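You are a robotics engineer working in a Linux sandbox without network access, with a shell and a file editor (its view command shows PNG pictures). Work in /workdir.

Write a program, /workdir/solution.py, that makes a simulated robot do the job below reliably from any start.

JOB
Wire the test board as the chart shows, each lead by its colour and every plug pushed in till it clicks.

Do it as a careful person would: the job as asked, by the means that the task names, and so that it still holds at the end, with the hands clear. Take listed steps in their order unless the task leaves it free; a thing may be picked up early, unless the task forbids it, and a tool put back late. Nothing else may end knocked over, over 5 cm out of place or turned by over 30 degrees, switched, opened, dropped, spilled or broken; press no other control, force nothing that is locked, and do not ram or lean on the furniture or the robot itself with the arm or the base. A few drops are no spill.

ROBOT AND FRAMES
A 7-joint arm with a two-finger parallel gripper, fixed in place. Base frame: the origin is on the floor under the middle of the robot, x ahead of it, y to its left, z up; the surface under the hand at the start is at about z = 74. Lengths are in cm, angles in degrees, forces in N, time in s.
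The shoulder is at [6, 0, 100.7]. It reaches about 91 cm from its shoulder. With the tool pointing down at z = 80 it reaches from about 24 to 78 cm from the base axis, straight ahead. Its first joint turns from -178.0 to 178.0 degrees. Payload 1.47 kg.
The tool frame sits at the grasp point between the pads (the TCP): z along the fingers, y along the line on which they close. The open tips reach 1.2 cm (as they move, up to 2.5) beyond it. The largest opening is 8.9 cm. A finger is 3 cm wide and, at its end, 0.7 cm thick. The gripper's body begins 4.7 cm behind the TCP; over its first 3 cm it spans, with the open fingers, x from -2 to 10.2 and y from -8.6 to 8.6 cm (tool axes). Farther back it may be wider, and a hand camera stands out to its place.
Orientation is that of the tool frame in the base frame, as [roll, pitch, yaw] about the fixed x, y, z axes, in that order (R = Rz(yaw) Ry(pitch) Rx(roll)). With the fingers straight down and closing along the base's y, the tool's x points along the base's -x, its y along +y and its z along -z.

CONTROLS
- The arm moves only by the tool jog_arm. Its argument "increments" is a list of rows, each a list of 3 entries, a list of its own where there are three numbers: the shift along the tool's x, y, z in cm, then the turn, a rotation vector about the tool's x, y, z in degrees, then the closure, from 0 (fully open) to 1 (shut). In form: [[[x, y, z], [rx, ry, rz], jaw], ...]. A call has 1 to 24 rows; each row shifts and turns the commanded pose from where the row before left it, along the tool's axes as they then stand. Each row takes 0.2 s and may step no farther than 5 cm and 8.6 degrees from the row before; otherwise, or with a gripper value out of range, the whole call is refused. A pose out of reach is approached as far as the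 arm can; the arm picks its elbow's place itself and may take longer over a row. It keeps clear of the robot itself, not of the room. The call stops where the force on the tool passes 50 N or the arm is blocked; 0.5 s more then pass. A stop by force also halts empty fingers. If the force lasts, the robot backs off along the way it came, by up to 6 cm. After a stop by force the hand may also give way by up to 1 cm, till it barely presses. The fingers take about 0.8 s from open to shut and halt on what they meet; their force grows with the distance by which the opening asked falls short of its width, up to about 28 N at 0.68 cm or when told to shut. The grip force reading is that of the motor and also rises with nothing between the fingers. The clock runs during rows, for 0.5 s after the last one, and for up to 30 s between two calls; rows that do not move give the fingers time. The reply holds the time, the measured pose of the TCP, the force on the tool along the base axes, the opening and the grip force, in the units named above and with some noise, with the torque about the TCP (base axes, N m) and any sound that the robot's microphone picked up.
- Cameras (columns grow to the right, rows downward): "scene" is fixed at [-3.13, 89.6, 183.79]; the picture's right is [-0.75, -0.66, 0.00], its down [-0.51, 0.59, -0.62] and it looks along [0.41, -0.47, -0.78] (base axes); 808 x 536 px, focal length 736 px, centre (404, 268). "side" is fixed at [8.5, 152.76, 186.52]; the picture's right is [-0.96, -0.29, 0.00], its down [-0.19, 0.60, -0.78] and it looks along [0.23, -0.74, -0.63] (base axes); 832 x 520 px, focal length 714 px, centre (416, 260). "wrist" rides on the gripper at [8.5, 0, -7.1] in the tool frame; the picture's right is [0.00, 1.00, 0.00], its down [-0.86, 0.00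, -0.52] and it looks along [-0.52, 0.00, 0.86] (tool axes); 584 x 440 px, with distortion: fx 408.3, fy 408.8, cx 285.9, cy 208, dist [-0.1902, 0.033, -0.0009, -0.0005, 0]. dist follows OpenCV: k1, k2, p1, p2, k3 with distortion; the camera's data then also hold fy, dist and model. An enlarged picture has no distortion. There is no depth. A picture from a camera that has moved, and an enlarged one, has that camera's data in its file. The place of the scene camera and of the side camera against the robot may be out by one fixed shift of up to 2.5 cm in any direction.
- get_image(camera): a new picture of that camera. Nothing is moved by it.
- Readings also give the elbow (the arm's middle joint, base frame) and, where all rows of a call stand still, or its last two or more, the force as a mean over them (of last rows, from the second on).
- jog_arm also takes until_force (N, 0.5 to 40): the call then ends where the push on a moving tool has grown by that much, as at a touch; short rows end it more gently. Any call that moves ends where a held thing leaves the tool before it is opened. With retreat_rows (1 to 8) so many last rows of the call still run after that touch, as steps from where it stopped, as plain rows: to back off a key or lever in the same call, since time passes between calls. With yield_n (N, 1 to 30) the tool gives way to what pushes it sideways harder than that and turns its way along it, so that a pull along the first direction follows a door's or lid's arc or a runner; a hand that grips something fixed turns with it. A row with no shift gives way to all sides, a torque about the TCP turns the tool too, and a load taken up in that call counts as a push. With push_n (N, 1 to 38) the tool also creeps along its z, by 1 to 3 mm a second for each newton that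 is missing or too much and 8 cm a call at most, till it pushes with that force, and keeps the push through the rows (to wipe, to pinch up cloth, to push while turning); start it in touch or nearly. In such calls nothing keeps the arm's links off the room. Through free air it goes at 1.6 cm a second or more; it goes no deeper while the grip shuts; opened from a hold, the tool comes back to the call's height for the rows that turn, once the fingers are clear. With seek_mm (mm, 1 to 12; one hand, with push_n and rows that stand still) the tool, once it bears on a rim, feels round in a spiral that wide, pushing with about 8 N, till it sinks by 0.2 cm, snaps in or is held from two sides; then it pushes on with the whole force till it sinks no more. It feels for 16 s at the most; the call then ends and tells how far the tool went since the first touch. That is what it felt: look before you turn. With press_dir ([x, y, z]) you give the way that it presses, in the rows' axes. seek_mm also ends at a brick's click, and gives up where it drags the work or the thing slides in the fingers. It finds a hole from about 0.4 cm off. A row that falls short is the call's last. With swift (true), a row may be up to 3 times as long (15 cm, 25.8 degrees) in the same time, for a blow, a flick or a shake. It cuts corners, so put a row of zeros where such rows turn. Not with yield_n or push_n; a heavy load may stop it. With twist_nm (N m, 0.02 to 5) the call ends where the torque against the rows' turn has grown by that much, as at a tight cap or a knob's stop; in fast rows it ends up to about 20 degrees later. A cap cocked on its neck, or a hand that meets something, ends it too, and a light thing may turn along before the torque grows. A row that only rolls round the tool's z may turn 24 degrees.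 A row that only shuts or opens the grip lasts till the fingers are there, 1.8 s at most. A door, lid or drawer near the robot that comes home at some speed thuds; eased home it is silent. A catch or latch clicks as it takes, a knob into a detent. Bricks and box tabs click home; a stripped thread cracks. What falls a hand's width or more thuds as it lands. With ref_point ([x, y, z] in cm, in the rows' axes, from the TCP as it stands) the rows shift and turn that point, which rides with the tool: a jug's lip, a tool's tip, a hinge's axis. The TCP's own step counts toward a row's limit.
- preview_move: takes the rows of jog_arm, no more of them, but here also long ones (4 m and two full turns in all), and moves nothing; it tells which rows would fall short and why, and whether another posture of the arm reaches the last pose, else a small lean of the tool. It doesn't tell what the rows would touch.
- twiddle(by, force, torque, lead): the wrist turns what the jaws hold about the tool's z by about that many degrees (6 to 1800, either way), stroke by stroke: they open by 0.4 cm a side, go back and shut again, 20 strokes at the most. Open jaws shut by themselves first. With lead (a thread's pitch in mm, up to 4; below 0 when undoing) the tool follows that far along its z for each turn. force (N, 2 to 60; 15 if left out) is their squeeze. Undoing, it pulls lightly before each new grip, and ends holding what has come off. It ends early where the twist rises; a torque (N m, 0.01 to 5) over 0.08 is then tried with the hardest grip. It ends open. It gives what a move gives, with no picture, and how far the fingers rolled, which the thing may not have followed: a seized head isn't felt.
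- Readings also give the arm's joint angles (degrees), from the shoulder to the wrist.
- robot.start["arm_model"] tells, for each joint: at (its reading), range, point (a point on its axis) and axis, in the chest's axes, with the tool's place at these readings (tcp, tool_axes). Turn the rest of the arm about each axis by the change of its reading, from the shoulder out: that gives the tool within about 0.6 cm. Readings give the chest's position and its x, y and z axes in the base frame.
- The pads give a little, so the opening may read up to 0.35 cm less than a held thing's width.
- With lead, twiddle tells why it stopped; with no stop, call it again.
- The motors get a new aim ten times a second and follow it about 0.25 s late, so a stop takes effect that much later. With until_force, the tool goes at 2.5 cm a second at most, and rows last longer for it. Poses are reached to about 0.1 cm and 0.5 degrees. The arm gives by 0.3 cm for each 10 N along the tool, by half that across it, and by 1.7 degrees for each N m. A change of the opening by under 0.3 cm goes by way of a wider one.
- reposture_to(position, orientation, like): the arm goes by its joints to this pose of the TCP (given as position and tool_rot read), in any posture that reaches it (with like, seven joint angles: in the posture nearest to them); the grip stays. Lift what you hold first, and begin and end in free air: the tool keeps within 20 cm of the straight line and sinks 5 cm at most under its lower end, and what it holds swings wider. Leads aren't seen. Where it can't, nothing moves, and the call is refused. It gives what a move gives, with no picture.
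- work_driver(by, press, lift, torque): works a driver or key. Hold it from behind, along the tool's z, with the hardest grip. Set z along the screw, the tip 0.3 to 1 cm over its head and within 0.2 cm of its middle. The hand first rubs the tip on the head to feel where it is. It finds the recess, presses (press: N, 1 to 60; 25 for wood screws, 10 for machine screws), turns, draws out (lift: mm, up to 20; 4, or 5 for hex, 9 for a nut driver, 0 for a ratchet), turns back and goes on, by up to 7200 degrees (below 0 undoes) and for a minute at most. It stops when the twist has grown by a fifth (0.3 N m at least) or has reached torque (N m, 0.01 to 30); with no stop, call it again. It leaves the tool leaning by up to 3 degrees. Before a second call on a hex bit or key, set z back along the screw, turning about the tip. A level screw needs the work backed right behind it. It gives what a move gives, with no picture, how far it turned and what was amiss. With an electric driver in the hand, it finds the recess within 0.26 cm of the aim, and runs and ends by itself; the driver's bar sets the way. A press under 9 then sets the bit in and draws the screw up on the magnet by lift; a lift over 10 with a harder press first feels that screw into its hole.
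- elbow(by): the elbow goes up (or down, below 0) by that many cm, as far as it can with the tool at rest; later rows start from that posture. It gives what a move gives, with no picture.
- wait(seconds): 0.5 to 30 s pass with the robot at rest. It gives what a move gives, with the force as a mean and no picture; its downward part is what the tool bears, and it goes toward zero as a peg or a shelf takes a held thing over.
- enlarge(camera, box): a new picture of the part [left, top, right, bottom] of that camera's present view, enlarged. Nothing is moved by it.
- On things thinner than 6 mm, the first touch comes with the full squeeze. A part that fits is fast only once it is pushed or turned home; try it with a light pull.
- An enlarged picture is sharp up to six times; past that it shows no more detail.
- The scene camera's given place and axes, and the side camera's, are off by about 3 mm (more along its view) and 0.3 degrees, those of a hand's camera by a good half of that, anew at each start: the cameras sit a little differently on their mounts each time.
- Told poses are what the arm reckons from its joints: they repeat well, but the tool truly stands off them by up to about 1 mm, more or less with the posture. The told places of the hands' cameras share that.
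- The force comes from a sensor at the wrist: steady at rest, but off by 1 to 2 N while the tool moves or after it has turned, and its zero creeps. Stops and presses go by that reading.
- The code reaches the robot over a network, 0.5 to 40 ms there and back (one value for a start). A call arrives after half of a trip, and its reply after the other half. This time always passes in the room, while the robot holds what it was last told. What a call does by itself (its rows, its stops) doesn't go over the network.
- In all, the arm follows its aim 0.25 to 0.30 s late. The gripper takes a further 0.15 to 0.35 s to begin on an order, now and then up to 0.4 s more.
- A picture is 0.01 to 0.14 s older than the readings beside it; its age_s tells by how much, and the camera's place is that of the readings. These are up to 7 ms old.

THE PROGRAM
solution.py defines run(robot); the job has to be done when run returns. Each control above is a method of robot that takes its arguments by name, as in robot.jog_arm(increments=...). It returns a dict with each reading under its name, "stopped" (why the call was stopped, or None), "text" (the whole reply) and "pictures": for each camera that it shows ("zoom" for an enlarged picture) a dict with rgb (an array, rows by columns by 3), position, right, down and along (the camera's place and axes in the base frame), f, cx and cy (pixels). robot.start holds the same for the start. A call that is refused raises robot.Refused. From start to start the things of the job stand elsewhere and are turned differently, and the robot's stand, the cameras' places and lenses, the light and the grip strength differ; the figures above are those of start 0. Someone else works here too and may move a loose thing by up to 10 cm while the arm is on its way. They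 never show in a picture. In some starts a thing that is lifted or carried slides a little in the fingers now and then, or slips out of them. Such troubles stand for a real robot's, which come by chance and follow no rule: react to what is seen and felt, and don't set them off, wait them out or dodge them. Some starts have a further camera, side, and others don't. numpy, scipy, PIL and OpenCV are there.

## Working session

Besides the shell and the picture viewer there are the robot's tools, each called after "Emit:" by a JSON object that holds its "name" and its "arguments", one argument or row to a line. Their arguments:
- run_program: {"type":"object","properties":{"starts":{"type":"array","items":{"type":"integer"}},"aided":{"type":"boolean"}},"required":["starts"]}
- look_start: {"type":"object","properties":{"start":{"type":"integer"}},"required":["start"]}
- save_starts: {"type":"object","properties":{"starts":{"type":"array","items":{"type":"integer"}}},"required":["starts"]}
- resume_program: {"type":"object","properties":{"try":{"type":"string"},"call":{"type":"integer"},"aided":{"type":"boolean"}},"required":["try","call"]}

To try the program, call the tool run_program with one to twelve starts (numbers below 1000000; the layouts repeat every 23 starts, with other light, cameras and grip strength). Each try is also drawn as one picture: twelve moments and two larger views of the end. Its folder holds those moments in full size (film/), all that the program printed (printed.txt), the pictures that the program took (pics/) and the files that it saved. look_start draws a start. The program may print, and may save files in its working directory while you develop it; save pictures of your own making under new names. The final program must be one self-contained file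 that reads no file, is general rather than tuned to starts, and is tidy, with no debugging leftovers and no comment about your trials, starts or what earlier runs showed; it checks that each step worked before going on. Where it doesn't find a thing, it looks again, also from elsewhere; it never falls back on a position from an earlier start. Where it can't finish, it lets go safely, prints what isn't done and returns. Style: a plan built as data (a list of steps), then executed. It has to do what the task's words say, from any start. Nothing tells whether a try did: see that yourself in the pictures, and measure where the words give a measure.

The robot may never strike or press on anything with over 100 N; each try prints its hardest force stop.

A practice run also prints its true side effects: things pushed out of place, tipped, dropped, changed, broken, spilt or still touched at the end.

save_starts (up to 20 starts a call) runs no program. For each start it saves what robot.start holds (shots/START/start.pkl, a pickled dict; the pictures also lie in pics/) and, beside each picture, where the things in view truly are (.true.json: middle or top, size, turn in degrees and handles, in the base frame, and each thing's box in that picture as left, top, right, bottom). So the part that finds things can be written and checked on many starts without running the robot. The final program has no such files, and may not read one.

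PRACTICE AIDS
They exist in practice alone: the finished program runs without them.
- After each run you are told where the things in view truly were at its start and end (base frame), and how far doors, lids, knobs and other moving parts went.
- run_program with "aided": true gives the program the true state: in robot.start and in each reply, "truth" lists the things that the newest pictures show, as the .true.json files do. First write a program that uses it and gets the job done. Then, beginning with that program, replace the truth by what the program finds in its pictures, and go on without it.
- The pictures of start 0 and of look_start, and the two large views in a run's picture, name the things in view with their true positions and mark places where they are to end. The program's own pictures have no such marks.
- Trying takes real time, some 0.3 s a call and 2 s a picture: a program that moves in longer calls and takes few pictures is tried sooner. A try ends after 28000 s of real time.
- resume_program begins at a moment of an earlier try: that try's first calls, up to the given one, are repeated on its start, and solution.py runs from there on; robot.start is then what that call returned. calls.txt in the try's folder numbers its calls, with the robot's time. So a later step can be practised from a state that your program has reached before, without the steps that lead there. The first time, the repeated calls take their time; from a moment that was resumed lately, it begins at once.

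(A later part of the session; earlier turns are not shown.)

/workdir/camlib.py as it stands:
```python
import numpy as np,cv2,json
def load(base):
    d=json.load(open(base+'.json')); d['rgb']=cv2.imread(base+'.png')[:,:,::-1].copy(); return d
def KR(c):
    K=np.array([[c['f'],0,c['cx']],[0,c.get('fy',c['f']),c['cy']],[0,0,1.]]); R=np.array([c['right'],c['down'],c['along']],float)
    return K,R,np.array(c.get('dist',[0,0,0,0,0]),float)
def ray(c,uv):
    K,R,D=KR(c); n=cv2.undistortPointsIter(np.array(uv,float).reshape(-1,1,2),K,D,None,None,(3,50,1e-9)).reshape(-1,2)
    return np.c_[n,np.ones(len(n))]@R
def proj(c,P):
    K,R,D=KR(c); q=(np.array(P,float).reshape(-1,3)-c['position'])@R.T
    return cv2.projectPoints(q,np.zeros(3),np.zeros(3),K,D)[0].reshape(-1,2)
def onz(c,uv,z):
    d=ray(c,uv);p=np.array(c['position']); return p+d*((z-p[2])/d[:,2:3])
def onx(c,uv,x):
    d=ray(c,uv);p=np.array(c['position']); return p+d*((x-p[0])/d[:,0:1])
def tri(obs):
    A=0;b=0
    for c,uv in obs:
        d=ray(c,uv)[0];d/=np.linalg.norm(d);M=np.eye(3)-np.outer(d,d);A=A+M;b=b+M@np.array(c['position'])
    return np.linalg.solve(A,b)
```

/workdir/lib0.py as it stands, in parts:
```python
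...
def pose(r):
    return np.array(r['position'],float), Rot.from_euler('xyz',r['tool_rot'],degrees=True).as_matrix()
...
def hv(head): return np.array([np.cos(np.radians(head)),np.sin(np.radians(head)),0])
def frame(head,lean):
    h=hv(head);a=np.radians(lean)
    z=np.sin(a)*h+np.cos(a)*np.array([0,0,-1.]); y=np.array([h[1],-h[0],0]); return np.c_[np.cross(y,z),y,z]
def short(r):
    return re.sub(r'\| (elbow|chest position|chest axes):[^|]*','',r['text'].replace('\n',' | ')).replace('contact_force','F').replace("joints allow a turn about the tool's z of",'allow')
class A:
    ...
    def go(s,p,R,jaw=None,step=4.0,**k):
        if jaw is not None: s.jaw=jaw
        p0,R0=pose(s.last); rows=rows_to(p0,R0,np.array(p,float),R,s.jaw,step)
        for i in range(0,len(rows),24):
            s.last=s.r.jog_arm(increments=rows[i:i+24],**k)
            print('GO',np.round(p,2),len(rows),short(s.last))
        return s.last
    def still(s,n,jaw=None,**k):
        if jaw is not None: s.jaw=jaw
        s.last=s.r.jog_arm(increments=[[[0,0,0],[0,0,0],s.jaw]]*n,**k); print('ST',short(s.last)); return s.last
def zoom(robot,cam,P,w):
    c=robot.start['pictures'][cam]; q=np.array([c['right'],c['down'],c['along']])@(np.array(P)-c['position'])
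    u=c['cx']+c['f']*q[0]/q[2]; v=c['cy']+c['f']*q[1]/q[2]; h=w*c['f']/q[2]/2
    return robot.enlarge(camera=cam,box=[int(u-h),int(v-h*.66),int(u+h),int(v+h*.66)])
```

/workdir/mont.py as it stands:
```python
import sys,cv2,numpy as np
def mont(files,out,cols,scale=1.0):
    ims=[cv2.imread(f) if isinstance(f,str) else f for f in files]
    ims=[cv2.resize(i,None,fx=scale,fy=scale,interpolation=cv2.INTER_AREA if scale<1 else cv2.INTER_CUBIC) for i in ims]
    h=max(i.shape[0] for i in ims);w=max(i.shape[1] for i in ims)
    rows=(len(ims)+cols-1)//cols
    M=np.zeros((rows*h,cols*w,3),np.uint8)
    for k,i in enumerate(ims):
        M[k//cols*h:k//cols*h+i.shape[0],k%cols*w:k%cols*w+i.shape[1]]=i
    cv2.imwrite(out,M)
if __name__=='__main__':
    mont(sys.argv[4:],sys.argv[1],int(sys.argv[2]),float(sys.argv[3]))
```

Emit:
{"name": "run_program", "arguments": {
  "starts": [0]
}}

```text
start 0: the program ran to its end; ended at 31 s after 38 calls; force stops 2, the hardest at 50 N; side effects: none; picture: runs/004_start0/film.png
truly, at the start (base frame, cm): yellow lead middle [42.3, 19.7, 74.3]; yellow plug middle [40.7, 40.1, 74.7], turned -91.0 degrees; yellow plug middle [43.9, -0.7, 74.7], turned -74.0 degrees; white lead middle [43.6, 42.5, 74.3]; white plug middle [41.8, 62.9, 74.7], turned -79.0 degrees; white plug middle [45.4, 22.1, 74.7], turned -94.0 degrees; red lead middle [47.6, 24.6, 74.3]; red plug middle [42.0, 44.0, 74.7], turned -81.0 degrees; red plug middle [49.2, 4.3, 74.7], turned -117.0 degrees; green lead middle [49.3, 31.9, 74.3]; green plug middle [47.4, 52.3, 74.7], turned -33.0 degrees; green plug middle [51.3, 11.5, 74.7], turned -112.0 degrees; blue lead middle [56.5, 29.0, 74.3]; blue plug middle [55.7, 49.5, 74.7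], turned -104.0 degrees; blue plug middle [57.2, 8.6, 74.7], turned -79.0 degrees; test board middle [65.7, 32.0, 81.5], turned -90.0 degrees
truly, at the end (base frame, cm): yellow lead middle [42.3, 19.7, 74.3]; yellow plug middle [40.7, 40.1, 74.7], turned -91.0 degrees; yellow plug middle [43.9, -0.7, 74.7], turned -74.0 degrees; white lead middle [43.6, 42.5, 74.3]; white plug middle [41.8, 62.9, 74.7], turned -79.0 degrees; white plug middle [45.4, 22.1, 74.7], turned -94.0 degrees; red lead middle [47.6, 24.6, 74.3]; red plug middle [42.0, 44.0, 74.7], turned -81.0 degrees; red plug middle [49.2, 4.3, 74.7], turned -117.0 degrees; green lead middle [49.3, 31.9, 74.3]; green plug middle [47.4, 52.3, 74.7], turned -33.0 degrees; green plug middle [51.3, 11.5, 74.7], turned -112.0 degrees; blue lead middle [56.5, 29.0, 74.3]; blue plug middle [55.7, 49.5, 74.7], turned -104.0 degrees; blue plug middle [57.2, 8.6, 74.7], turned -79.0 degrees; test board middle [65.7, 32.0, 81.5], turned -90.0 degrees
9.45, 80.07] | tool_rot: [-180.0, -35.2, 0.0] | F: [-0.1, -1.1, -1.6] | ft_torque: [0.14, -0.16, 0.07] | opening: 0.0 | grasp_force: 21.4 | joint angles: [90.6, 70.2, -60.0, 83.4, 44.4, 32.4, 32.2] | allow: [150.0, -260.0] | stops so far: 2, the hardest at 50 N
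GO [58.42 49.5  80.05] 1 time: 25.4 | position: [58.44, 49.51, 80.06] | tool_rot: [179.9, -35.2, 0.0] | F: [-0.2, -1.1, -1.8] | ft_torque: [0.15, -0.19, 0.06] | opening: 0.0 | grasp_force: 21.3 | joint angles: [90.2, 70.4, -59.9, 82.8, 44.3, 32.6, 32.3] | allow: [150.0, -260.0] | stops so far: 2, the hardest at 50 N
GO [58.62 49.5  80.05] 1 time: 26.2 | position: [58.58, 49.48, 80.05] | tool_rot: [-179.6, -34.9, -0.2] | F: [0.0, -1.1, -1.5] | ft_torque: [0.14, -0.15, 0.07] | opening: 0.0 | grasp_force: 21.5 | joint angles: [89.7, 70.1, -59.6, 82.6, 44.6, 32.6, 31.9] | allow: [150.0, -260.0] | stops so far: 2, the hardest at 50 N
GO [58.82 49.5  80.05] 1 time: 27.0 | position: [58.87, 49.49, 79.99] | tool_rot: [180.0, -35.2, 0.0] | F: [-0.1, -0.8, -1.3] | ft_torque: [0.11, -0.14, 0.05] | opening: 0.0 | grasp_force: 21.4 | joint angles: [89.3, 70.7, -59.7, 81.8, 44.2, 32.8, 32.3] | allow: [150.0, -260.0] | stops so far: 2, the hardest at 50 N
GO [59.02 49.5  80.05] 1 time: 27.8 | position: [59.02, 49.56, 80.01] | tool_rot: [179.6, -34.8, 0.3] | F: [0.1, -1.3, -1.6] | ft_torque: [0.15, -0.14, 0.08] | opening: 0.0 | grasp_force: 21.2 | joint angles: [88.8, 70.8, -59.7, 81.0, 43.9, 33.6, 32.3] | allow: [150.0, -260.0] | stops so far: 2, the hardest at 50 N
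GO [58.52 49.5  80.05] 1 time: 28.6 | position: [58.45, 49.48, 80.14] | tool_rot: [-179.6, -34.9, -0.2] | F: [-0.2, -1.2, -1.6] | ft_torque: [0.16, -0.16, 0.07] | opening: 0.0 | grasp_force: 21.3 | joint angles: [89.9, 69.9, -59.5, 82.9, 44.4, 32.5, 32.0] | allow: [150.0, -260.0] | stops so far: 2, the hardest at 50 N
ST time: 29.9 | position: [58.44, 49.48, 80.14] | tool_rot: [-179.6, -34.8, -0.2] | F: [0.2, -1.0, -1.6] | mean force: [-0.07, -1.17, -1.5] | ft_torque: [0.13, -0.12, 0.06] | opening: 2.8 | grasp_force: 0.0 | joint angles: [89.9, 69.9, -59.5, 82.9, 44.4, 32.5, 32.0] | allow: [150.0, -260.0] | stops so far: 2, the hardest at 50 N
GO [57.72 49.5  90.05] 3 time: 31.1 | position: [57.71, 49.53, 90.0] | tool_rot: [180.0, -35.1, 0.1] | F: [0.1, -1.0, -1.5] | ft_torque: [0.13, -0.14, 0.06] | opening: 2.8 | grasp_force: 0.0 | joint angles: [94.0, 62.2, -67.0, 83.6, 40.0, 41.3, 31.4] | allow: [150.0, -250.0] | stops so far: 2, the hardest at 50 N
```

```bash
cd /workdir; R=runs/004_start0; head -14 $R/printed.txt | cut -c1-520
```

```text
GO [ 45  32 105] 13 time: 3.4 | position: [44.95, 32.02, 104.95] | tool_rot: [180.0, -10.1, 89.9] | F: [1.0, -1.2, -2.1] | ft_torque: [0.22, 0.14, -0.04] | opening: 3.12 | grasp_force: 0.0 | joint angles: [60.2, -0.2, -24.3, 105.4, 8.6, 69.0, -56.6] | allow: [230.0, -110.0] 
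GO [50 45 95] 5 time: 5.0 | position: [50.04, 44.97, 94.99] | tool_rot: [180.0, -34.7, 89.8] | F: [1.8, -0.8, -1.8] | ft_torque: [0.22, 0.23, 0.07] | opening: 3.12 | grasp_force: 0.2 | joint angles: [57.0, 19.7, -20.5, 104.0, 50.1, 45.2, -83.6] | allow: [260.0, -90.0] 
plug in tool [-4.38911719e-02 -9.39298177e-17  2.73711362e+00]
GO [55.65 47.87 82.97] 4 time: 6.3 | position: [55.6, 48.03, 82.98] | tool_rot: [179.9, -34.9, 90.5] | F: [2.2, -0.6, -1.3] | ft_torque: [0.16, 0.27, 0.11] | opening: 3.12 | grasp_force: 0.0 | joint angles: [48.9, 41.3, -13.6, 89.5, 59.3, 41.5, -93.4] | allow: [270.0, -150.0] 
GO [55.65 47.87 77.97] 2 time: 7.3 | position: [55.61, 47.86, 81.04] | tool_rot: [179.8, -34.9, 90.2] | F: [0.9, -1.1, -0.2] | ft_torque: [0.17, 0.1, 0.01] | opening: 3.12 | grasp_force: 0.0 | joint angles: [49.6, 43.3, -14.2, 89.5, 62.1, 40.6, -95.8] | allow: [270.0, -150.0] | stops so far: 1, the hardest at 50 N | stopped in row 2: the force on the tool passed its limit at 50 N (the readings are from after the stop); the commanded pose is now the measured one
ST time: 8.5 | position: [55.62, 47.86, 81.05] | tool_rot: [179.9, -34.9, 90.2] | F: [0.7, -1.1, -0.9] | mean force: [0.86, -1.01, -0.63] | ft_torque: [0.21, 0.14, 0.02] | opening: 3.12 | grasp_force: 0.1 | joint angles: [49.5, 43.3, -14.2, 89.5, 62.1, 40.7, -95.8] | allow: [270.0, -150.0] | stops so far: 1, the hardest at 50 N
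GO [55.65 47.87 76.47] 23 time: 9.7 | position: [55.65, 47.84, 81.04] | tool_rot: [179.5, -35.0, 90.4] | F: [0.4, 0.1, 0.1] | ft_torque: [-0.02, 0.04, 0.03] | opening: 3.12 | grasp_force: 0.0 | joint angles: [49.5, 43.2, -14.1, 89.7, 62.2, 40.3, -96.0] | allow: [270.0, -150.0] | stops so far: 1, the hardest at 50 N | stopped in row 3: the force on the tool changed by as much as was asked; the commanded pose now lies on the row's line, as far along as the tool got
GO [55.65 47.87 76.97] 2 time: 10.8 | position: [56.19, 48.06, 80.47] | tool_rot: [172.1, -34.9, 92.7] | F: [0.3, 0.1, 0.1] | ft_torque: [0.0, 0.05, 0.04] | opening: 3.12 | grasp_force: 0.1 | joint angles: [50.3, 42.6, -11.8, 92.6, 65.3, 30.7, -100.5] | allow: [280.0, -150.0] | stops so far: 2, the hardest at 50 N | stopped in row 2: the force on the tool passed its limit at 50 N (the readings are from after the stop); the commanded pose is now the measured one
ST time: 12.2 | position: [56.09, 48.07, 80.44] | tool_rot: [174.1, -35.3, 92.2] | F: [-0.2, 0.1, -0.1] | mean force: [-0.41, -0.18, 0.9] | ft_torque: [-0.02, -0.02, -0.02] | opening: 0.0 | grasp_force: 21.6 | joint angles: [49.5, 43.0, -11.8, 91.7, 64.7, 33.1, -99.8] | allow: [280.0, -150.0] | stops so far: 2, the hardest at 50 N
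ST time: 13.2 | position: [56.09, 48.08, 80.46] | tool_rot: [174.0, -35.3, 92.2] | F: [-0.1, 0.2, -0.2] | mean force: [-0.01, 0.14, -0.2] | ft_torque: [-0.01, -0.02, -0.01] | opening: 0.0 | grasp_force: 21.2 | joint angles: [49.6, 43.0, -11.8, 91.7, 64.7, 33.1, -99.8] | allow: [280.0, -150.0] | stops so far: 2, the hardest at 50 N
GO [55.65 47.87 84.97] 2 time: 14.4 | position: [55.62, 47.86, 84.99] | tool_rot: [179.8, -35.2, 90.2] | F: [0.3, 0.1, 0.2] | ft_torque: [-0.02, 0.02, 0.02] | opening: 0.0 | grasp_force: 21.5 | joint angles: [49.1, 39.0, -14.1, 90.1, 57.9, 42.5, -91.7] | allow: [270.0, -150.0] | stops so far: 2, the hardest at 50 N
GO [53.72 49.5  85.05] 13 time: 17.6 | position: [53.74, 49.56, 85.07] | tool_rot: [179.9, -35.2, -0.1] | F: [0.2, -1.5, -1.6] | ft_torque: [0.18, -0.15, 0.1] | opening: 0.0 | grasp_force: 21.2 | joint angles: [100.9, 64.8, -66.3, 91.7, 43.7, 36.0, 32.7] | allow: [150.0, -260.0] | stops so far: 2, the hardest at 50 N
GO [53.72 49.5  80.05] 2 time: 18.7 | position: [53.72, 49.43, 79.98] | tool_rot: [-180.0, -34.5, -0.1] | F: [0.1, -1.1, -1.5] | ft_torque: [0.13, -0.13, 0.06] | opening: 0.0 | grasp_force: 21.6 | joint angles: [98.5, 67.9, -61.4, 91.5, 45.6, 31.6, 33.0] | allow: [150.0, -270.0] | stops so far: 2, the hardest at 50 N
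GO [57.42 49.5  80.05] 1 time: 20.3 | position: [57.38, 49.63, 80.07] | tool_rot: [-180.0, -35.2, 0.0] | F: [0.0, -1.1, -1.7] | ft_torque: [0.13, -0.16, 0.08] | opening: 0.0 | grasp_force: 21.2 | joint angles: [92.1, 70.0, -60.4, 84.6, 44.6, 32.4, 32.6] | allow: [150.0, -260.0] | stops so far: 2, the hardest at 50 N
```

View /workdir/runs/004_start0/film.png

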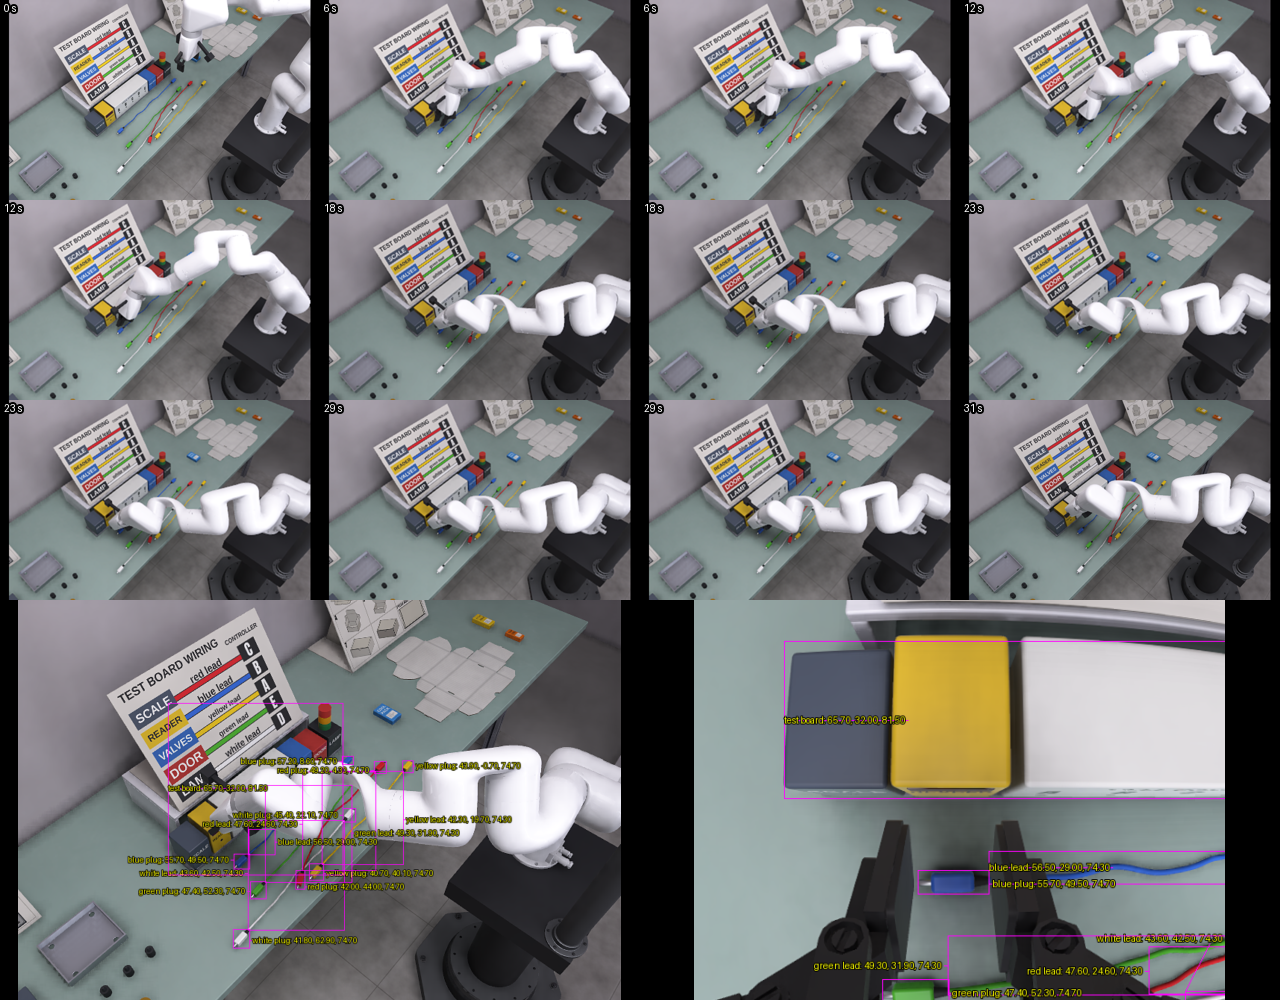

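```bash
cd /workdir; cat lib0.py > solution.py; cat >> solution.py <<'E'
def run(robot):
    a=A(robot)
    P=np.array([42,30,105.]); c=robot.start['pictures']['scene']['position']
    d=P+[0,0,6]-c; d/=np.linalg.norm(d); head=np.degrees(np.arctan2(d[1],d[0])); el=np.degrees(np.arcsin(-d[2]))
    R=frame(head,-el)
    print(head,el,R.T@d)
    a.go(P,frame(head,0),0.72)
    a.go(P,R,0.72); 
    C=P-R[:,2]*7
    zoom(robot,'scene',C,42)
    a.still(1,0); a.still(1); zoom(robot,'scene',C,42)
    a.still(1,0.85); a.still(1); zoom(robot,'scene',C,42)
    a.go(P,R@Rot.from_euler('z',-90,degrees=True).as_matrix(),0.72); zoom(robot,'scene',C,42)
E
```

```text
(no output)
```

Emit:
{"name": "run_program", "arguments": {
  "starts": [0]
}}

```text
start 0: the program ran to its end; ended at 12 s after 11 calls; force stops 0; side effects: none; picture: runs/005_start0/film.png
truly, at the start (base frame, cm): yellow lead middle [42.3, 19.7, 74.3]; yellow plug middle [40.7, 40.1, 74.7], turned -91.0 degrees; yellow plug middle [43.9, -0.7, 74.7], turned -74.0 degrees; white lead middle [43.6, 42.5, 74.3]; white plug middle [41.8, 62.9, 74.7], turned -79.0 degrees; white plug middle [45.4, 22.1, 74.7], turned -94.0 degrees; red lead middle [47.6, 24.6, 74.3]; red plug middle [42.0, 44.0, 74.7], turned -81.0 degrees; red plug middle [49.2, 4.3, 74.7], turned -117.0 degrees; green lead middle [49.3, 31.9, 74.3]; green plug middle [47.4, 52.3, 74.7], turned -33.0 degrees; green plug middle [51.3, 11.5, 74.7], turned -112.0 degrees; blue lead middle [56.5, 29.0, 74.3]; blue plug middle [55.7, 49.5, 74.7], turned -104.0 degrees; blue plug middle [57.2, 8.6, 74.7], turned -79.0 degrees; test board middle [65.7, 32.0, 81.5], turned -90.0 degrees
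truly, at the end (base frame, cm): yellow lead middle [42.3, 19.7, 74.3]; yellow plug middle [40.7, 40.1, 74.7], turned -91.0 degrees; yellow plug middle [43.9, -0.7, 74.7], turned -74.0 degrees; white lead middle [43.6, 42.5, 74.3]; white plug middle [41.8, 62.9, 74.7], turned -79.0 degrees; white plug middle [45.4, 22.1, 74.7], turned -94.0 degrees; red lead middle [47.6, 24.6, 74.3]; red plug middle [42.0, 44.0, 74.7], turned -81.0 degrees; red plug middle [49.2, 4.3, 74.7], turned -117.0 degrees; green lead middle [49.3, 31.9, 74.3]; green plug middle [47.4, 52.3, 74.7], turned -33.0 degrees; green plug middle [51.3, 11.5, 74.7], turned -112.0 degrees; blue lead middle [56.5, 29.0, 74.3]; blue plug middle [55.7, 49.5, 74.7], turned -104.0 degrees; blue plug middle [57.2, 8.6, 74.7], turned -79.0 degrees; test board middle [65.7, 32.0, 81.5], turned -90.0 degrees
2 [1.00000000e+00 3.07600897e-17 7.13449325e-17]
GO [ 42.  30. 105.] 17 time: 4.1 | position: [41.86, 27.01, 105.38] | tool_rot: [180.0, 0.2, -91.1] | F: [-0.3, 1.4, 2.6] | ft_torque: [-0.19, -0.04, 0.06] | opening: 2.53 | grasp_force: 0.0 | joint angles: [174.6, -97.1, -34.2, 100.8, -86.6, 145.8, -175.4] | out of reach, approached as far as the arm can: row 13 (row 13: joint 1, 7 at its end (1 is at the shoulder); short by 0.6 cm and 7.0 degrees) | allow: [360.0, 0.0] 
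GO [ 42.  30. 105.] 8 time: 4.9 | position: [41.81, 26.95, 105.35] | tool_rot: [180.0, 0.2, -91.1] | F: [-0.9, 1.6, 2.2] | ft_torque: [-0.22, -0.11, 0.07] | opening: 2.53 | grasp_force: 0.1 | joint angles: [175.3, -97.7, -33.4, 101.1, -87.2, 146.7, -175.2] | out of reach, approached as far as the arm can: row 1 (row 1: joint 1, 7 at its end (1 is at the shoulder); short by 0.4 cm and 7.0 degrees) | allow: [350.0, 0.0] 
ST time: 7.5 | position: [41.85, 26.91, 105.28] | tool_rot: [179.7, 0.5, -91.1] | F: [-0.8, 1.4, 2.5] | mean force: [-0.6, 1.55, 2.4] | ft_torque: [-0.2, -0.12, 0.07] | opening: 8.88 | grasp_force: 0.0 | joint angles: [175.0, -97.8, -33.4, 101.0, -87.0, 146.5, -175.4] | allow: [350.0, 0.0] 
ST time: 8.2 | position: [41.85, 26.91, 105.28] | tool_rot: [179.7, 0.5, -91.1] | F: [-0.7, 1.4, 2.5] | mean force: [-0.63, 1.47, 2.36] | ft_torque: [-0.2, -0.09, 0.07] | opening: 8.88 | grasp_force: 0.0 | joint angles: [175.0, -97.8, -33.4, 101.0, -87.0, 146.5, -175.4] | allow: [350.0, 0.0] 
ST time: 10.1 | position: [41.81, 26.96, 105.27] | tool_rot: [179.7, 0.4, -91.1] | F: [-0.6, 1.5, 2.3] | mean force: [-0.55, 1.38, 2.44] | ft_torque: [-0.21, -0.08, 0.06] | opening: 1.28 | grasp_force: 0.0 | joint angles: [175.0, -97.8, -33.5, 101.0, -86.9, 146.4, -175.3] | allow: [350.0, 0.0] 
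ST time: 10.8 | position: [41.81, 26.96, 105.27] | tool_rot: [179.7, 0.4, -91.1] | F: [-0.6, 1.3, 2.6] | mean force: [-0.5, 1.34, 2.43] | ft_torque: [-0.19, -0.09, 0.06] | opening: 1.28 | grasp_force: 0.0 | joint angles: [175.0, -97.8, -33.5, 101.0, -86.9, 146.4, -175.3] | allow: [350.0, 0.0] 
GO [ 42.  30. 105.] 18 time: 12.2 | position: [41.81, 26.96, 105.27] | tool_rot: [179.7, 0.4, -91.1] | F: [-0.8, 1.5, 2.3] | ft_torque: [-0.21, -0.11, 0.06] | opening: 2.48 | grasp_force: 0.0 | joint angles: [175.0, -97.8, -33.5, 101.0, -86.9, 146.4, -175.3] | out of reach, approached as far as the arm can: row 1 (row 1: joint 1, 7 at its end (1 is at the shoulder); short by 0.2 cm and 7.0 degrees) | allow: [350.0, 0.0]
```

```bash
cd /workdir; cat >> lib0.py <<'E'
class Kin:
    def __init__(s,start):
        m=start['arm_model']; s.q0=np.array(m['at']); s.pt=np.array(m['point']); s.ax=np.array(m['axis']); s.ax/=np.linalg.norm(s.ax,axis=1)[:,None]
        s.rng=np.array(m['range']); s.chest=np.array(start['chest position']); s.p,s.R=pose(start); s.pt=s.pt+s.chest
    def fk(s,q):
        R=np.eye(3);t=np.zeros(3);P=[];Ax=[]
        for i in range(7):
            P.append(R@s.pt[i]+t);Ax.append(R@s.ax[i])
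            r=Rot.from_rotvec(s.ax[i]*np.radians(q[i]-s.q0[i])).as_matrix()
            t=t+R@(s.pt[i]-r@s.pt[i]);R=R@r
        return R@s.p+t,R@s.R,np.array(P),np.array(Ax)
    def ik(s,p,R):
        az=np.degrees(np.arctan2(p[1],p[0]-6)); q=np.array([az,10,0,100,0,60,0.])
        for it in range(100):
            a,B,P,Ax=s.fk(q)
            e=np.r_[(p-a)/30,Rot.from_matrix(R@B.T).as_rotvec()]
            J=np.r_[np.cross(Ax,a-P).T/30,Ax.T]; J[:,2]=0
            d=np.degrees(J.T@np.linalg.solve(J@J.T+1e-3*np.eye(6),e)); q+=d*min(1,15/max(1e-9,abs(d).max()))
        return q
def repos(a,k,p,R):
    q=k.ik(np.array(p,float),R)
    a.last=a.r.reposture_to(position=list(map(float,p)),orientation=Rot.from_matrix(R).as_euler('xyz',degrees=True).tolist(),like=q.tolist()); print('RP',q.round(1),short(a.last))
E
cat lib0.py > solution.py; cat >> solution.py <<'E'
def run(robot):
    a=A(robot); k=Kin(robot.start)
    P=np.array([38,30,108.]); c=robot.start['pictures']['scene']['position']
    d=P+[0,0,6]-c; d/=np.linalg.norm(d); head=np.degrees(np.arctan2(d[1],d[0])); el=np.degrees(np.arcsin(-d[2]))
    R=frame(head+180,el)
    print(head,el,R.T@d)
    repos(a,k,P,R)
    a.still(1,0.72); a.still(1)
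    C=P-R[:,2]*7
    zoom(robot,'scene',C,42)
    a.still(1,0); a.still(1); zoom(robot,'scene',C,42)
    a.still(1,0.85); a.still(1); zoom(robot,'scene',C,42)
    a.go(P,R@Rot.from_euler('z',90,degrees=True).as_matrix(),0.72); zoom(robot,'scene',C,42)
E
```

```text
(no output)
```

Emit:
{"name": "run_program", "arguments": {
  "starts": [0]
}}

```text
start 0: the program ran to its end; ended at 12 s after 12 calls; force stops 0; side effects: none; picture: runs/006_start0/film.png
truly, at the start (base frame, cm): yellow lead middle [42.3, 19.7, 74.3]; yellow plug middle [40.7, 40.1, 74.7], turned -91.0 degrees; yellow plug middle [43.9, -0.7, 74.7], turned -74.0 degrees; white lead middle [43.6, 42.5, 74.3]; white plug middle [41.8, 62.9, 74.7], turned -79.0 degrees; white plug middle [45.4, 22.1, 74.7], turned -94.0 degrees; red lead middle [47.6, 24.6, 74.3]; red plug middle [42.0, 44.0, 74.7], turned -81.0 degrees; red plug middle [49.2, 4.3, 74.7], turned -117.0 degrees; green lead middle [49.3, 31.9, 74.3]; green plug middle [47.4, 52.3, 74.7], turned -33.0 degrees; green plug middle [51.3, 11.5, 74.7], turned -112.0 degrees; blue lead middle [56.5, 29.0, 74.3]; blue plug middle [55.7, 49.5, 74.7], turned -104.0 degrees; blue plug middle [57.2, 8.6, 74.7], turned -79.0 degrees; test board middle [65.7, 32.0, 81.5], turned -90.0 degrees
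truly, at the end (base frame, cm): yellow lead middle [42.3, 19.7, 74.3]; yellow plug middle [40.7, 40.1, 74.7], turned -91.0 degrees; yellow plug middle [43.9, -0.7, 74.7], turned -74.0 degrees; white lead middle [43.6, 42.5, 74.3]; white plug middle [41.8, 62.9, 74.7], turned -79.0 degrees; white plug middle [45.4, 22.1, 74.7], turned -94.0 degrees; red lead middle [47.6, 24.6, 74.3]; red plug middle [42.0, 44.0, 74.7], turned -81.0 degrees; red plug middle [49.2, 4.3, 74.7], turned -117.0 degrees; green lead middle [49.3, 31.9, 74.3]; green plug middle [47.4, 52.3, 74.7], turned -33.0 degrees; green plug middle [51.3, 11.5, 74.7], turned -112.0 degrees; blue lead middle [56.5, 29.0, 74.3]; blue plug middle [55.7, 49.5, 74.7], turned -104.0 degrees; blue plug middle [57.2, 8.6, 74.7], turned -79.0 degrees; test board middle [65.7, 32.0, 81.5], turned -90.0 degrees
-55.39041701657267 43.9427422451225 [-1.00000000e+00 -1.00685438e-16 -8.72741936e-17]
RP [  21.3   -5.7    0.   112.9   42.6   86.6 -111.4] time: 2.0 | position: [37.99, 30.02, 107.99] | tool_rot: [-179.7, -43.9, 124.5] | F: [1.8, 0.3, -0.5] | ft_torque: [-0.02, 0.24, 0.11] | opening: 8.88 | grasp_force: 0.0 | joint angles: [22.0, -5.5, -0.6, 112.6, 42.4, 86.8, -111.1] 
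ST time: 3.5 | position: [37.99, 30.02, 108.02] | tool_rot: [-179.7, -43.9, 124.5] | F: [2.3, 0.3, -0.5] | mean force: [2.0, 0.29, -0.45] | ft_torque: [-0.02, 0.29, 0.16] | opening: 2.53 | grasp_force: 0.1 | joint angles: [22.0, -5.6, -0.7, 112.6, 42.4, 86.8, -111.2] | allow: [280.0, -60.0] 
ST time: 4.3 | position: [37.99, 30.02, 108.02] | tool_rot: [-179.7, -43.9, 124.5] | F: [2.0, 0.2, -0.5] | mean force: [2.06, 0.28, -0.51] | ft_torque: [-0.01, 0.26, 0.12] | opening: 2.53 | grasp_force: 0.0 | joint angles: [22.0, -5.6, -0.7, 112.6, 42.4, 86.8, -111.2] | allow: [280.0, -60.0] 
ST time: 6.1 | position: [37.99, 30.02, 108.02] | tool_rot: [-179.7, -43.9, 124.5] | F: [2.1, 0.2, -0.5] | mean force: [2.07, 0.26, -0.55] | ft_torque: [-0.01, 0.27, 0.13] | opening: 8.88 | grasp_force: 0.0 | joint angles: [22.0, -5.6, -0.7, 112.6, 42.4, 86.8, -111.2] | allow: [280.0, -60.0] 
ST time: 6.9 | position: [37.99, 30.02, 108.02] | tool_rot: [-179.7, -43.9, 124.5] | F: [2.0, 0.3, -0.5] | mean force: [2.02, 0.25, -0.53] | ft_torque: [-0.01, 0.26, 0.14] | opening: 8.88 | grasp_force: 0.1 | joint angles: [22.0, -5.5, -0.7, 112.6, 42.4, 86.8, -111.2] | allow: [280.0, -60.0] 
ST time: 8.7 | position: [37.99, 30.02, 108.02] | tool_rot: [-179.7, -43.9, 124.5] | F: [2.0, 0.3, -0.6] | mean force: [2.02, 0.19, -0.55] | ft_torque: [-0.01, 0.26, 0.12] | opening: 1.31 | grasp_force: 0.0 | joint angles: [22.0, -5.5, -0.7, 112.6, 42.4, 86.8, -111.2] | allow: [280.0, -60.0] 
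ST time: 9.4 | position: [37.99, 30.02, 108.02] | tool_rot: [-179.7, -43.9, 124.5] | F: [1.9, 0.2, -0.5] | mean force: [2.01, 0.11, -0.49] | ft_torque: [0.0, 0.25, 0.11] | opening: 1.31 | grasp_force: 0.0 | joint angles: [22.0, -5.5, -0.7, 112.6, 42.4, 86.8, -111.2] | allow: [280.0, -60.0] 
GO [ 38.  30. 108.] 12 time: 12.4 | position: [37.99, 29.99, 108.04] | tool_rot: [-135.9, -0.2, 34.4] | F: [1.7, -1.2, -2.1] | ft_torque: [0.26, 0.32, -0.01] | opening: 2.53 | grasp_force: 0.1 | joint angles: [18.9, -5.9, 2.1, 113.1, 42.9, 86.6, -21.6] | allow: [190.0, -150.0]
```

```bash
cd /workdir; python3 - <<'E'
from camlib import *
from mont import mont
import glob
from scipy.spatial.transform import Rotation as Rot
fs=sorted(glob.glob('runs/006_start0/pics/*zoom.png'));out=[]
for i,f in enumerate(fs):
    c=load(f[:-4]); P=np.array([37.99,30.02,108.02]); R=Rot.from_euler('xyz',[-179.7,-43.9,124.5] if i<3 else [-135.9,-.2,34.4],degrees=True).as_matrix()
    ax=R[:,1] if i<3 else R[:,0]
    s=25; u,v=np.meshgrid(np.arange(-14*s,14*s)/s,np.arange(-22*s,5*s)/s)
    uv=proj(c,P+u.reshape(-1,1)*ax+v.reshape(-1,1)*R[:,2]).reshape(*u.shape,2).astype(np.float32)
    im=cv2.remap(c['rgb'][:,:,::-1],uv[...,0],uv[...,1],cv2.INTER_LINEAR); im=(255*(im/255.)**.7).astype(np.uint8)
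    for g in range(-14,15,2):
        cv2.line(im,((g+14)*s,0),((g+14)*s,999),(0,255,255) if g else (0,0,255),1); cv2.putText(im,str(g),((g+14)*s,670),0,.45,(255,0,0))
    for g in range(-22,5,2):
        cv2.line(im,(0,(g+22)*s),(999,(g+22)*s),(0,255,255) if g else (0,0,255),1); cv2.putText(im,str(g),(0,(g+22)*s),0,.45,(255,0,0))
    out.append(im)
mont(out,'v/a.png',2)
E
```

```text
(no output)
```

View /workdir/v/a.png

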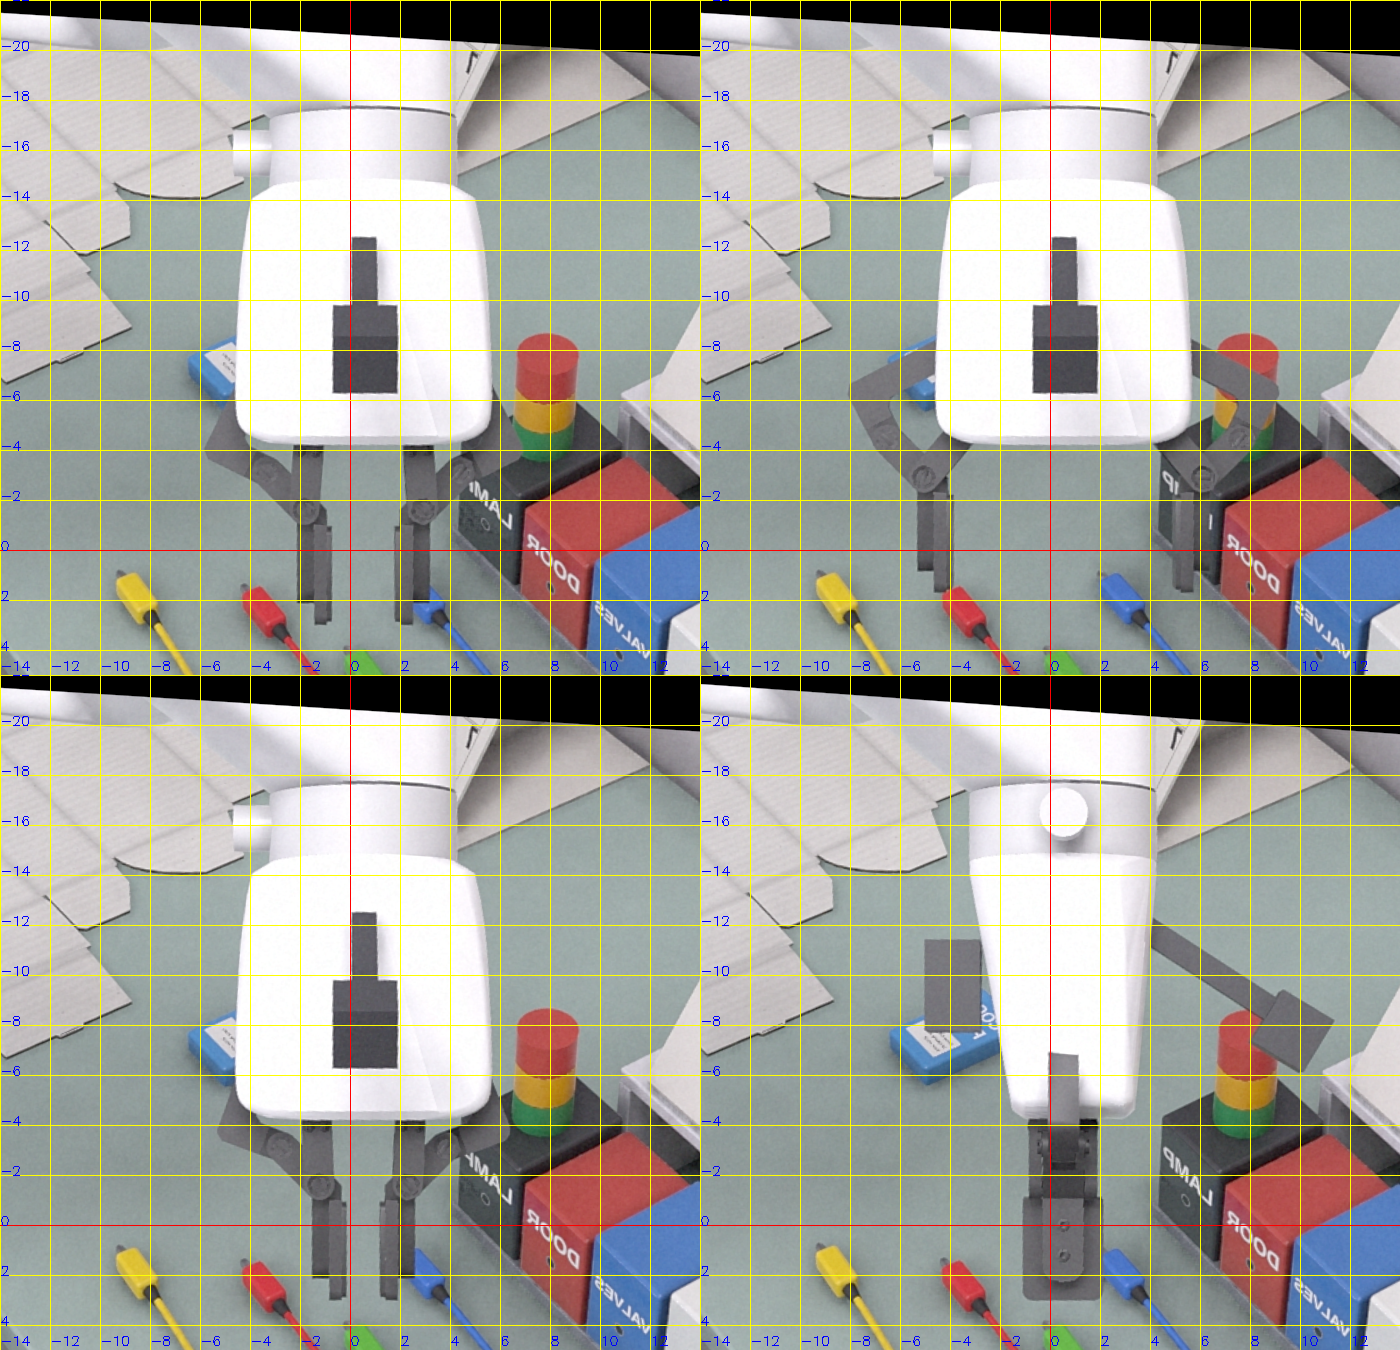

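Emit:
{"name": "save_starts", "arguments": {
  "starts": [40,41,42,43,44,45,47,55,56,58,59,64,65,67,68,70,78,79,81,82]
}}

```text
shots/40: start.pkl, pics/000_scene.true.json, pics/000_wrist.true.json, pics/000_side.true.json
shots/41: start.pkl, pics/000_scene.true.json, pics/000_wrist.true.json, pics/000_side.true.json
shots/42: start.pkl, pics/000_scene.true.json, pics/000_wrist.true.json, pics/000_side.true.json
shots/43: start.pkl, pics/000_scene.true.json, pics/000_wrist.true.json, pics/000_side.true.json
shots/44: start.pkl, pics/000_scene.true.json, pics/000_wrist.true.json, pics/000_side.true.json
shots/45: start.pkl, pics/000_scene.true.json, pics/000_wrist.true.json, pics/000_side.true.json
shots/47: start.pkl, pics/000_scene.true.json, pics/000_wrist.true.json, pics/000_side.true.json
shots/55: start.pkl, pics/000_scene.true.json, pics/000_wrist.true.json, pics/000_side.true.json
shots/56: start.pkl, pics/000_scene.true.json, pics/000_wrist.true.json, pics/000_side.true.json
shots/58: start.pkl, pics/000_scene.true.json, pics/000_wrist.true.json, pics/000_side.true.json
shots/59: start.pkl, pics/000_scene.true.json, pics/000_wrist.true.json, pics/000_side.true.json
shots/64: start.pkl, pics/000_scene.true.json, pics/000_wrist.true.json, pics/000_side.true.json
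shots/65: start.pkl, pics/000_scene.true.json, pics/000_wrist.true.json, pics/000_side.true.json
shots/67: start.pkl, pics/000_scene.true.json, pics/000_wrist.true.json, pics/000_side.true.json
shots/68: start.pkl, pics/000_scene.true.json, pics/000_wrist.true.json, pics/000_side.true.json
shots/70: start.pkl, pics/000_scene.true.json, pics/000_wrist.true.json, pics/000_side.true.json
shots/78: start.pkl, pics/000_scene.true.json, pics/000_wrist.true.json, pics/000_side.true.json
shots/79: start.pkl, pics/000_scene.true.json, pics/000_wrist.true.json, pics/000_side.true.json
shots/81: start.pkl, pics/000_scene.true.json, pics/000_wrist.true.json, pics/000_side.true.json
shots/82: start.pkl, pics/000_scene.true.json, pics/000_wrist.true.json, pics/000_side.true.json
```

```bash
cd /workdir; cat > truth.py <<'E'
import json,glob,numpy as np,os
def things(s):
    T={}
    for f in glob.glob(f'shots/{s}/pics/*.true.json'):
        for t in json.load(open(f))['things']: T[(t['name'],tuple(t['centre']))]=t
    return list(T.values())
starts=sorted(int(s) for s in os.listdir('shots'))
def board(l):
    for s in starts:
        if s%23==l%23:
            for t in things(s):
                if t['name']=='test board': return t
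E
python3 - <<'E'
from truth import *
import pickle
for l in range(23):
    b=board(l)
    if not b: print(l,'?');continue
    a=np.radians(b['yaw']+90); n=np.array([np.cos(a),np.sin(a)]); u=np.array([-n[1],n[0]]); f=np.array(b['centre'][:2])-3.95*n
    s=''
    for c in 'blue green red white yellow'.split():
        P=sorted([((np.array(t['centre'][:2])-f)@u,-(np.array(t['centre'][:2])-f)@n,t['centre'][2]) for t in things(l) if t['name']==c+' plug'])
        s+=' '+c[0]+':'+' '.join('%3.0f/%4.1f%s'%(p[0],p[1],'^' if p[2]>74.75 else ' ') for p in P)
    print('%2d'%l,b['centre'][:2],b['yaw']+90,'D%.0f U%.0f'%((f-[6,0])@n,(f-[6,0])@u),s)
print([s for s in starts if 'side' not in pickle.load(open(f'shots/{s}/start.pkl','rb'))['pictures']])
E
```

```text
 0 [65.7, 32.0] 0.0 D56 U32  b:-23/ 4.5   18/ 6.0  g:-20/10.5   20/14.4  r:-28/12.5   12/19.8  w:-10/16.4   31/20.0  y:-33/17.9    8/21.0 
 1 [9.5, 69.1] 91.0 D65 U-5  b:-27/ 4.7   14/ 2.9  g:-11/ 8.1   30/ 9.4  r:-17/17.0^  23/12.3  w:-25/17.4   16/17.3  y:-29/13.2   11/20.7 
 2 [58.4, 23.3] 0.0 D48 U23  b:-24/ 2.6   17/ 2.6  g:-22/16.4   17/ 4.7^ r:-31/ 0.4    9/ 6.0  w:-12/ 8.4   28/ 9.0  y:-32/ 8.9    8/17.2 
 3 [65.4, 25.8] 0.0 D55 U26  b:-22/ 5.5   19/ 3.9  g:-13/ 9.4   27/ 4.8  r:-18/13.2   22/21.4  w:-17/21.1^  23/16.1  y:-30/16.1   10/22.8 
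 4 [69.6, 26.2] 1.0 D60 U25  b:-16/ 6.4   25/ 2.9  g: -7/ 4.7   34/ 2.3  r:-27/ 8.3   14/12.6  w:-19/15.9   22/16.4  y:-12/21.7   29/21.3 
 5 [64.2, 16.3] 0.0 D54 U16  b:-22/ 3.5   19/ 3.5  g:-22/ 7.8   19/ 6.5  r: -9/10.6   32/ 9.4  w:-15/17.5   26/15.4  y:-23/19.0   18/21.1 
 6 [65.1, 17.6] 1.0 D55 U17  b:-24/ 4.1   17/ 5.5  g:-13/ 3.1   28/ 3.5  r:-28/ 8.4   13/12.4  w:-12/14.6   29/14.7  y:-24/22.8   17/22.4 
 7 [69.1, 14.8] 0.0 D59 U15  b:-23/ 5.0   18/ 4.5  g:-29/13.6   11/ 7.3  r:-33/ 9.0    8/12.9  w:-16/15.6   25/14.7  y:-19/19.0   22/19.2 
 8 [64.1, 28.6] -2.0 D53 U31  b:-21/ 3.9   20/ 4.1  g:-10/ 5.7   31/ 5.2  r:-32/ 8.8    8/10.9  w:-18/14.1   23/18.4  y:-35/14.4    6/17.5 
 9 [60.2, 7.1] 0.0 D50 U7  b:-20/ 2.5   21/ 3.5  g:-15/ 1.4^  24/10.8  r:-22/ 9.9   17/ 1.5  w: -8/15.0   33/19.2  y:-23/20.6   16/12.9 
10 [74.5, 11.1] -1.0 D64 U12  b:-19/ 3.7   22/ 4.0  g:-20/ 7.3   21/ 7.5  r:-27/18.2   14/12.9  w: -5/14.9   35/ 5.4  y:-29/11.6   11/19.5 
11 [64.3, 19.6] 1.0 D55 U19  b:-17/ 5.6   24/ 4.5  g: -8/ 8.7   32/ 5.5  r:-20/11.6   21/10.0  w:-21/16.4   20/16.5  y:-33/13.8    8/19.4 
12 [64.5, 33.6] -2.0 D53 U36  b:-29/ 4.6   12/ 4.7  g:-18/ 7.5   23/ 8.8  r:-29/ 8.6   12/11.7  w:-21/14.7   20/16.5  y:-26/20.7   15/20.3 
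13 [70.2, 22.8] 1.0 D61 U22  b:-21/ 5.1   20/ 3.8  g:-15/12.1^  26/ 8.0  r:-31/ 4.1    6/21.3^ w:-16/16.0   24/11.7  y:-24/21.3   17/19.2 
14 [64.2, 18.0] 0.0 D54 U18  b:-21/ 5.6^  20/ 4.0  g:-22/ 8.4   19/ 7.5  r:-32/ 0.9    8/10.4  w:-15/19.2   26/14.2  y:-30/16.9   11/17.4 
15 [70.7, -5.6] -47.0 D44 U43  b:-23/ 4.6   18/ 4.7  g:-18/ 6.5   22/11.9  r:-25/ 9.4   13/ 3.4^ w:-17/16.2^  24/18.6  y:-26/15.4   15/19.1^
16 [64.2, -33.5] -45.0 D61 U17  b:-33/ 0.6    8/ 3.3  g:-18/ 8.4   23/ 4.9  r:-29/13.2   12/10.7  w:-17/15.3   24/13.4  y:-24/20.9   17/20.1 
17 [69.5, 17.2] -1.0 D59 U18  b:-25/ 5.8   16/ 4.6  g:-24/15.3   16/ 7.9  r:-27/10.0   14/12.9  w: -9/14.4   31/21.5  y:-32/19.5    9/18.7 
18 ?
19 ?
20 [23.1, 63.5] 91.0 D59 U-18  b:-26/ 6.4   15/ 3.0  g:-14/ 2.0   27/ 7.8  r:-28/14.6   13/10.1  w:-14/17.2   27/17.0  y:-25/18.3   16/19.0 
21 [57.0, -27.1] -46.0 D51 U18  b:-30/ 5.3   11/ 4.9  g:-16/ 7.2   25/ 6.0  r:-31/ 8.7   10/11.6  w:-25/14.9   16/17.5  y:-27/20.9   14/21.8 
22 [64.3, 12.6] 1.0 D55 U12  b:-26/ 3.5   15/ 3.3  g:-15/ 8.6   26/10.8  r:-25/13.1   16/11.9  w:-11/16.5   30/17.1  y:-31/19.6   10/19.4 
[]
```

```bash
cd /workdir; cat lib0.py > solution.py; cat >> solution.py <<'E'
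def run(robot):
    a=A(robot); k=Kin(robot.start); L=30; H=94.5
    repos(a,k,[45,40,100],frame(H,L))
    R=frame(H,L); C=np.array([47.4,52.2,74.7])
    corner=C+hv(H)*(1.5-.4-3*np.cos(np.radians(L)))+[0,0,-.6]
    p=corner-R@[-1.5,0,2.45]; g=R.T@(C-p); print('plug in tool',g)
    a.go(p+[0,0,6],R,.68); robot.get_image(camera='wrist')
    a.go(p+[0,0,1],R); a.still(3); robot.get_image(camera='wrist')
    r=a.go(p+[0,0,-.5],R,step=.2,until_force=3); 
    a.go(p,R); zoom(robot,'scene',C,30)
    a.still(1,1); a.still(2); robot.get_image(camera='wrist');robot.enlarge(camera='wrist',box=[196,130,376,320])
    a.go(p+[0,0,8],R); robot.enlarge(camera='wrist',box=[196,130,376,320]); zoom(robot,'scene',C,50)
    R=frame(0,L); S=np.array([61.75,49.5,77.78])
    at=lambda d,up=0: S+hv(0)*(-1.5-d)+[0,0,up]-R@g
    a.go(at(5,5),R); a.go(at(5),R); robot.get_image(camera='wrist');zoom(robot,'scene',S,50)
    a.go(at(1.3),R); a.still(3); robot.get_image(camera='wrist'); robot.enlarge(camera='wrist',box=[196,130,376,320])
    for d in [.9,.7,.5,.3,.1,-.1,-.3,-.5]:
        r=a.go(at(d),R)
        if abs(r['contact_force'][0])>22: break
    robot.enlarge(camera='wrist',box=[196,130,376,320]);zoom(robot,'scene',S,25)
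    a.go(at(.2),R)
    a.still(1,.68)
    a.go(at(1,10),R);zoom(robot,'scene',S,60)
E
cat > pr.sh <<'E'
#!/bin/bash
sed -e 's/| joint angles[^|]*//; s/| allow[^|]*//; s/| ft_torque[^|]*//; s/| grasp_force[^|]*//; s/time: //; s/position: //; s/tool_rot: //' $1/printed.txt | cut -c1-${2:-400}
E
chmod +x pr.sh
```

```text
(no output)
```

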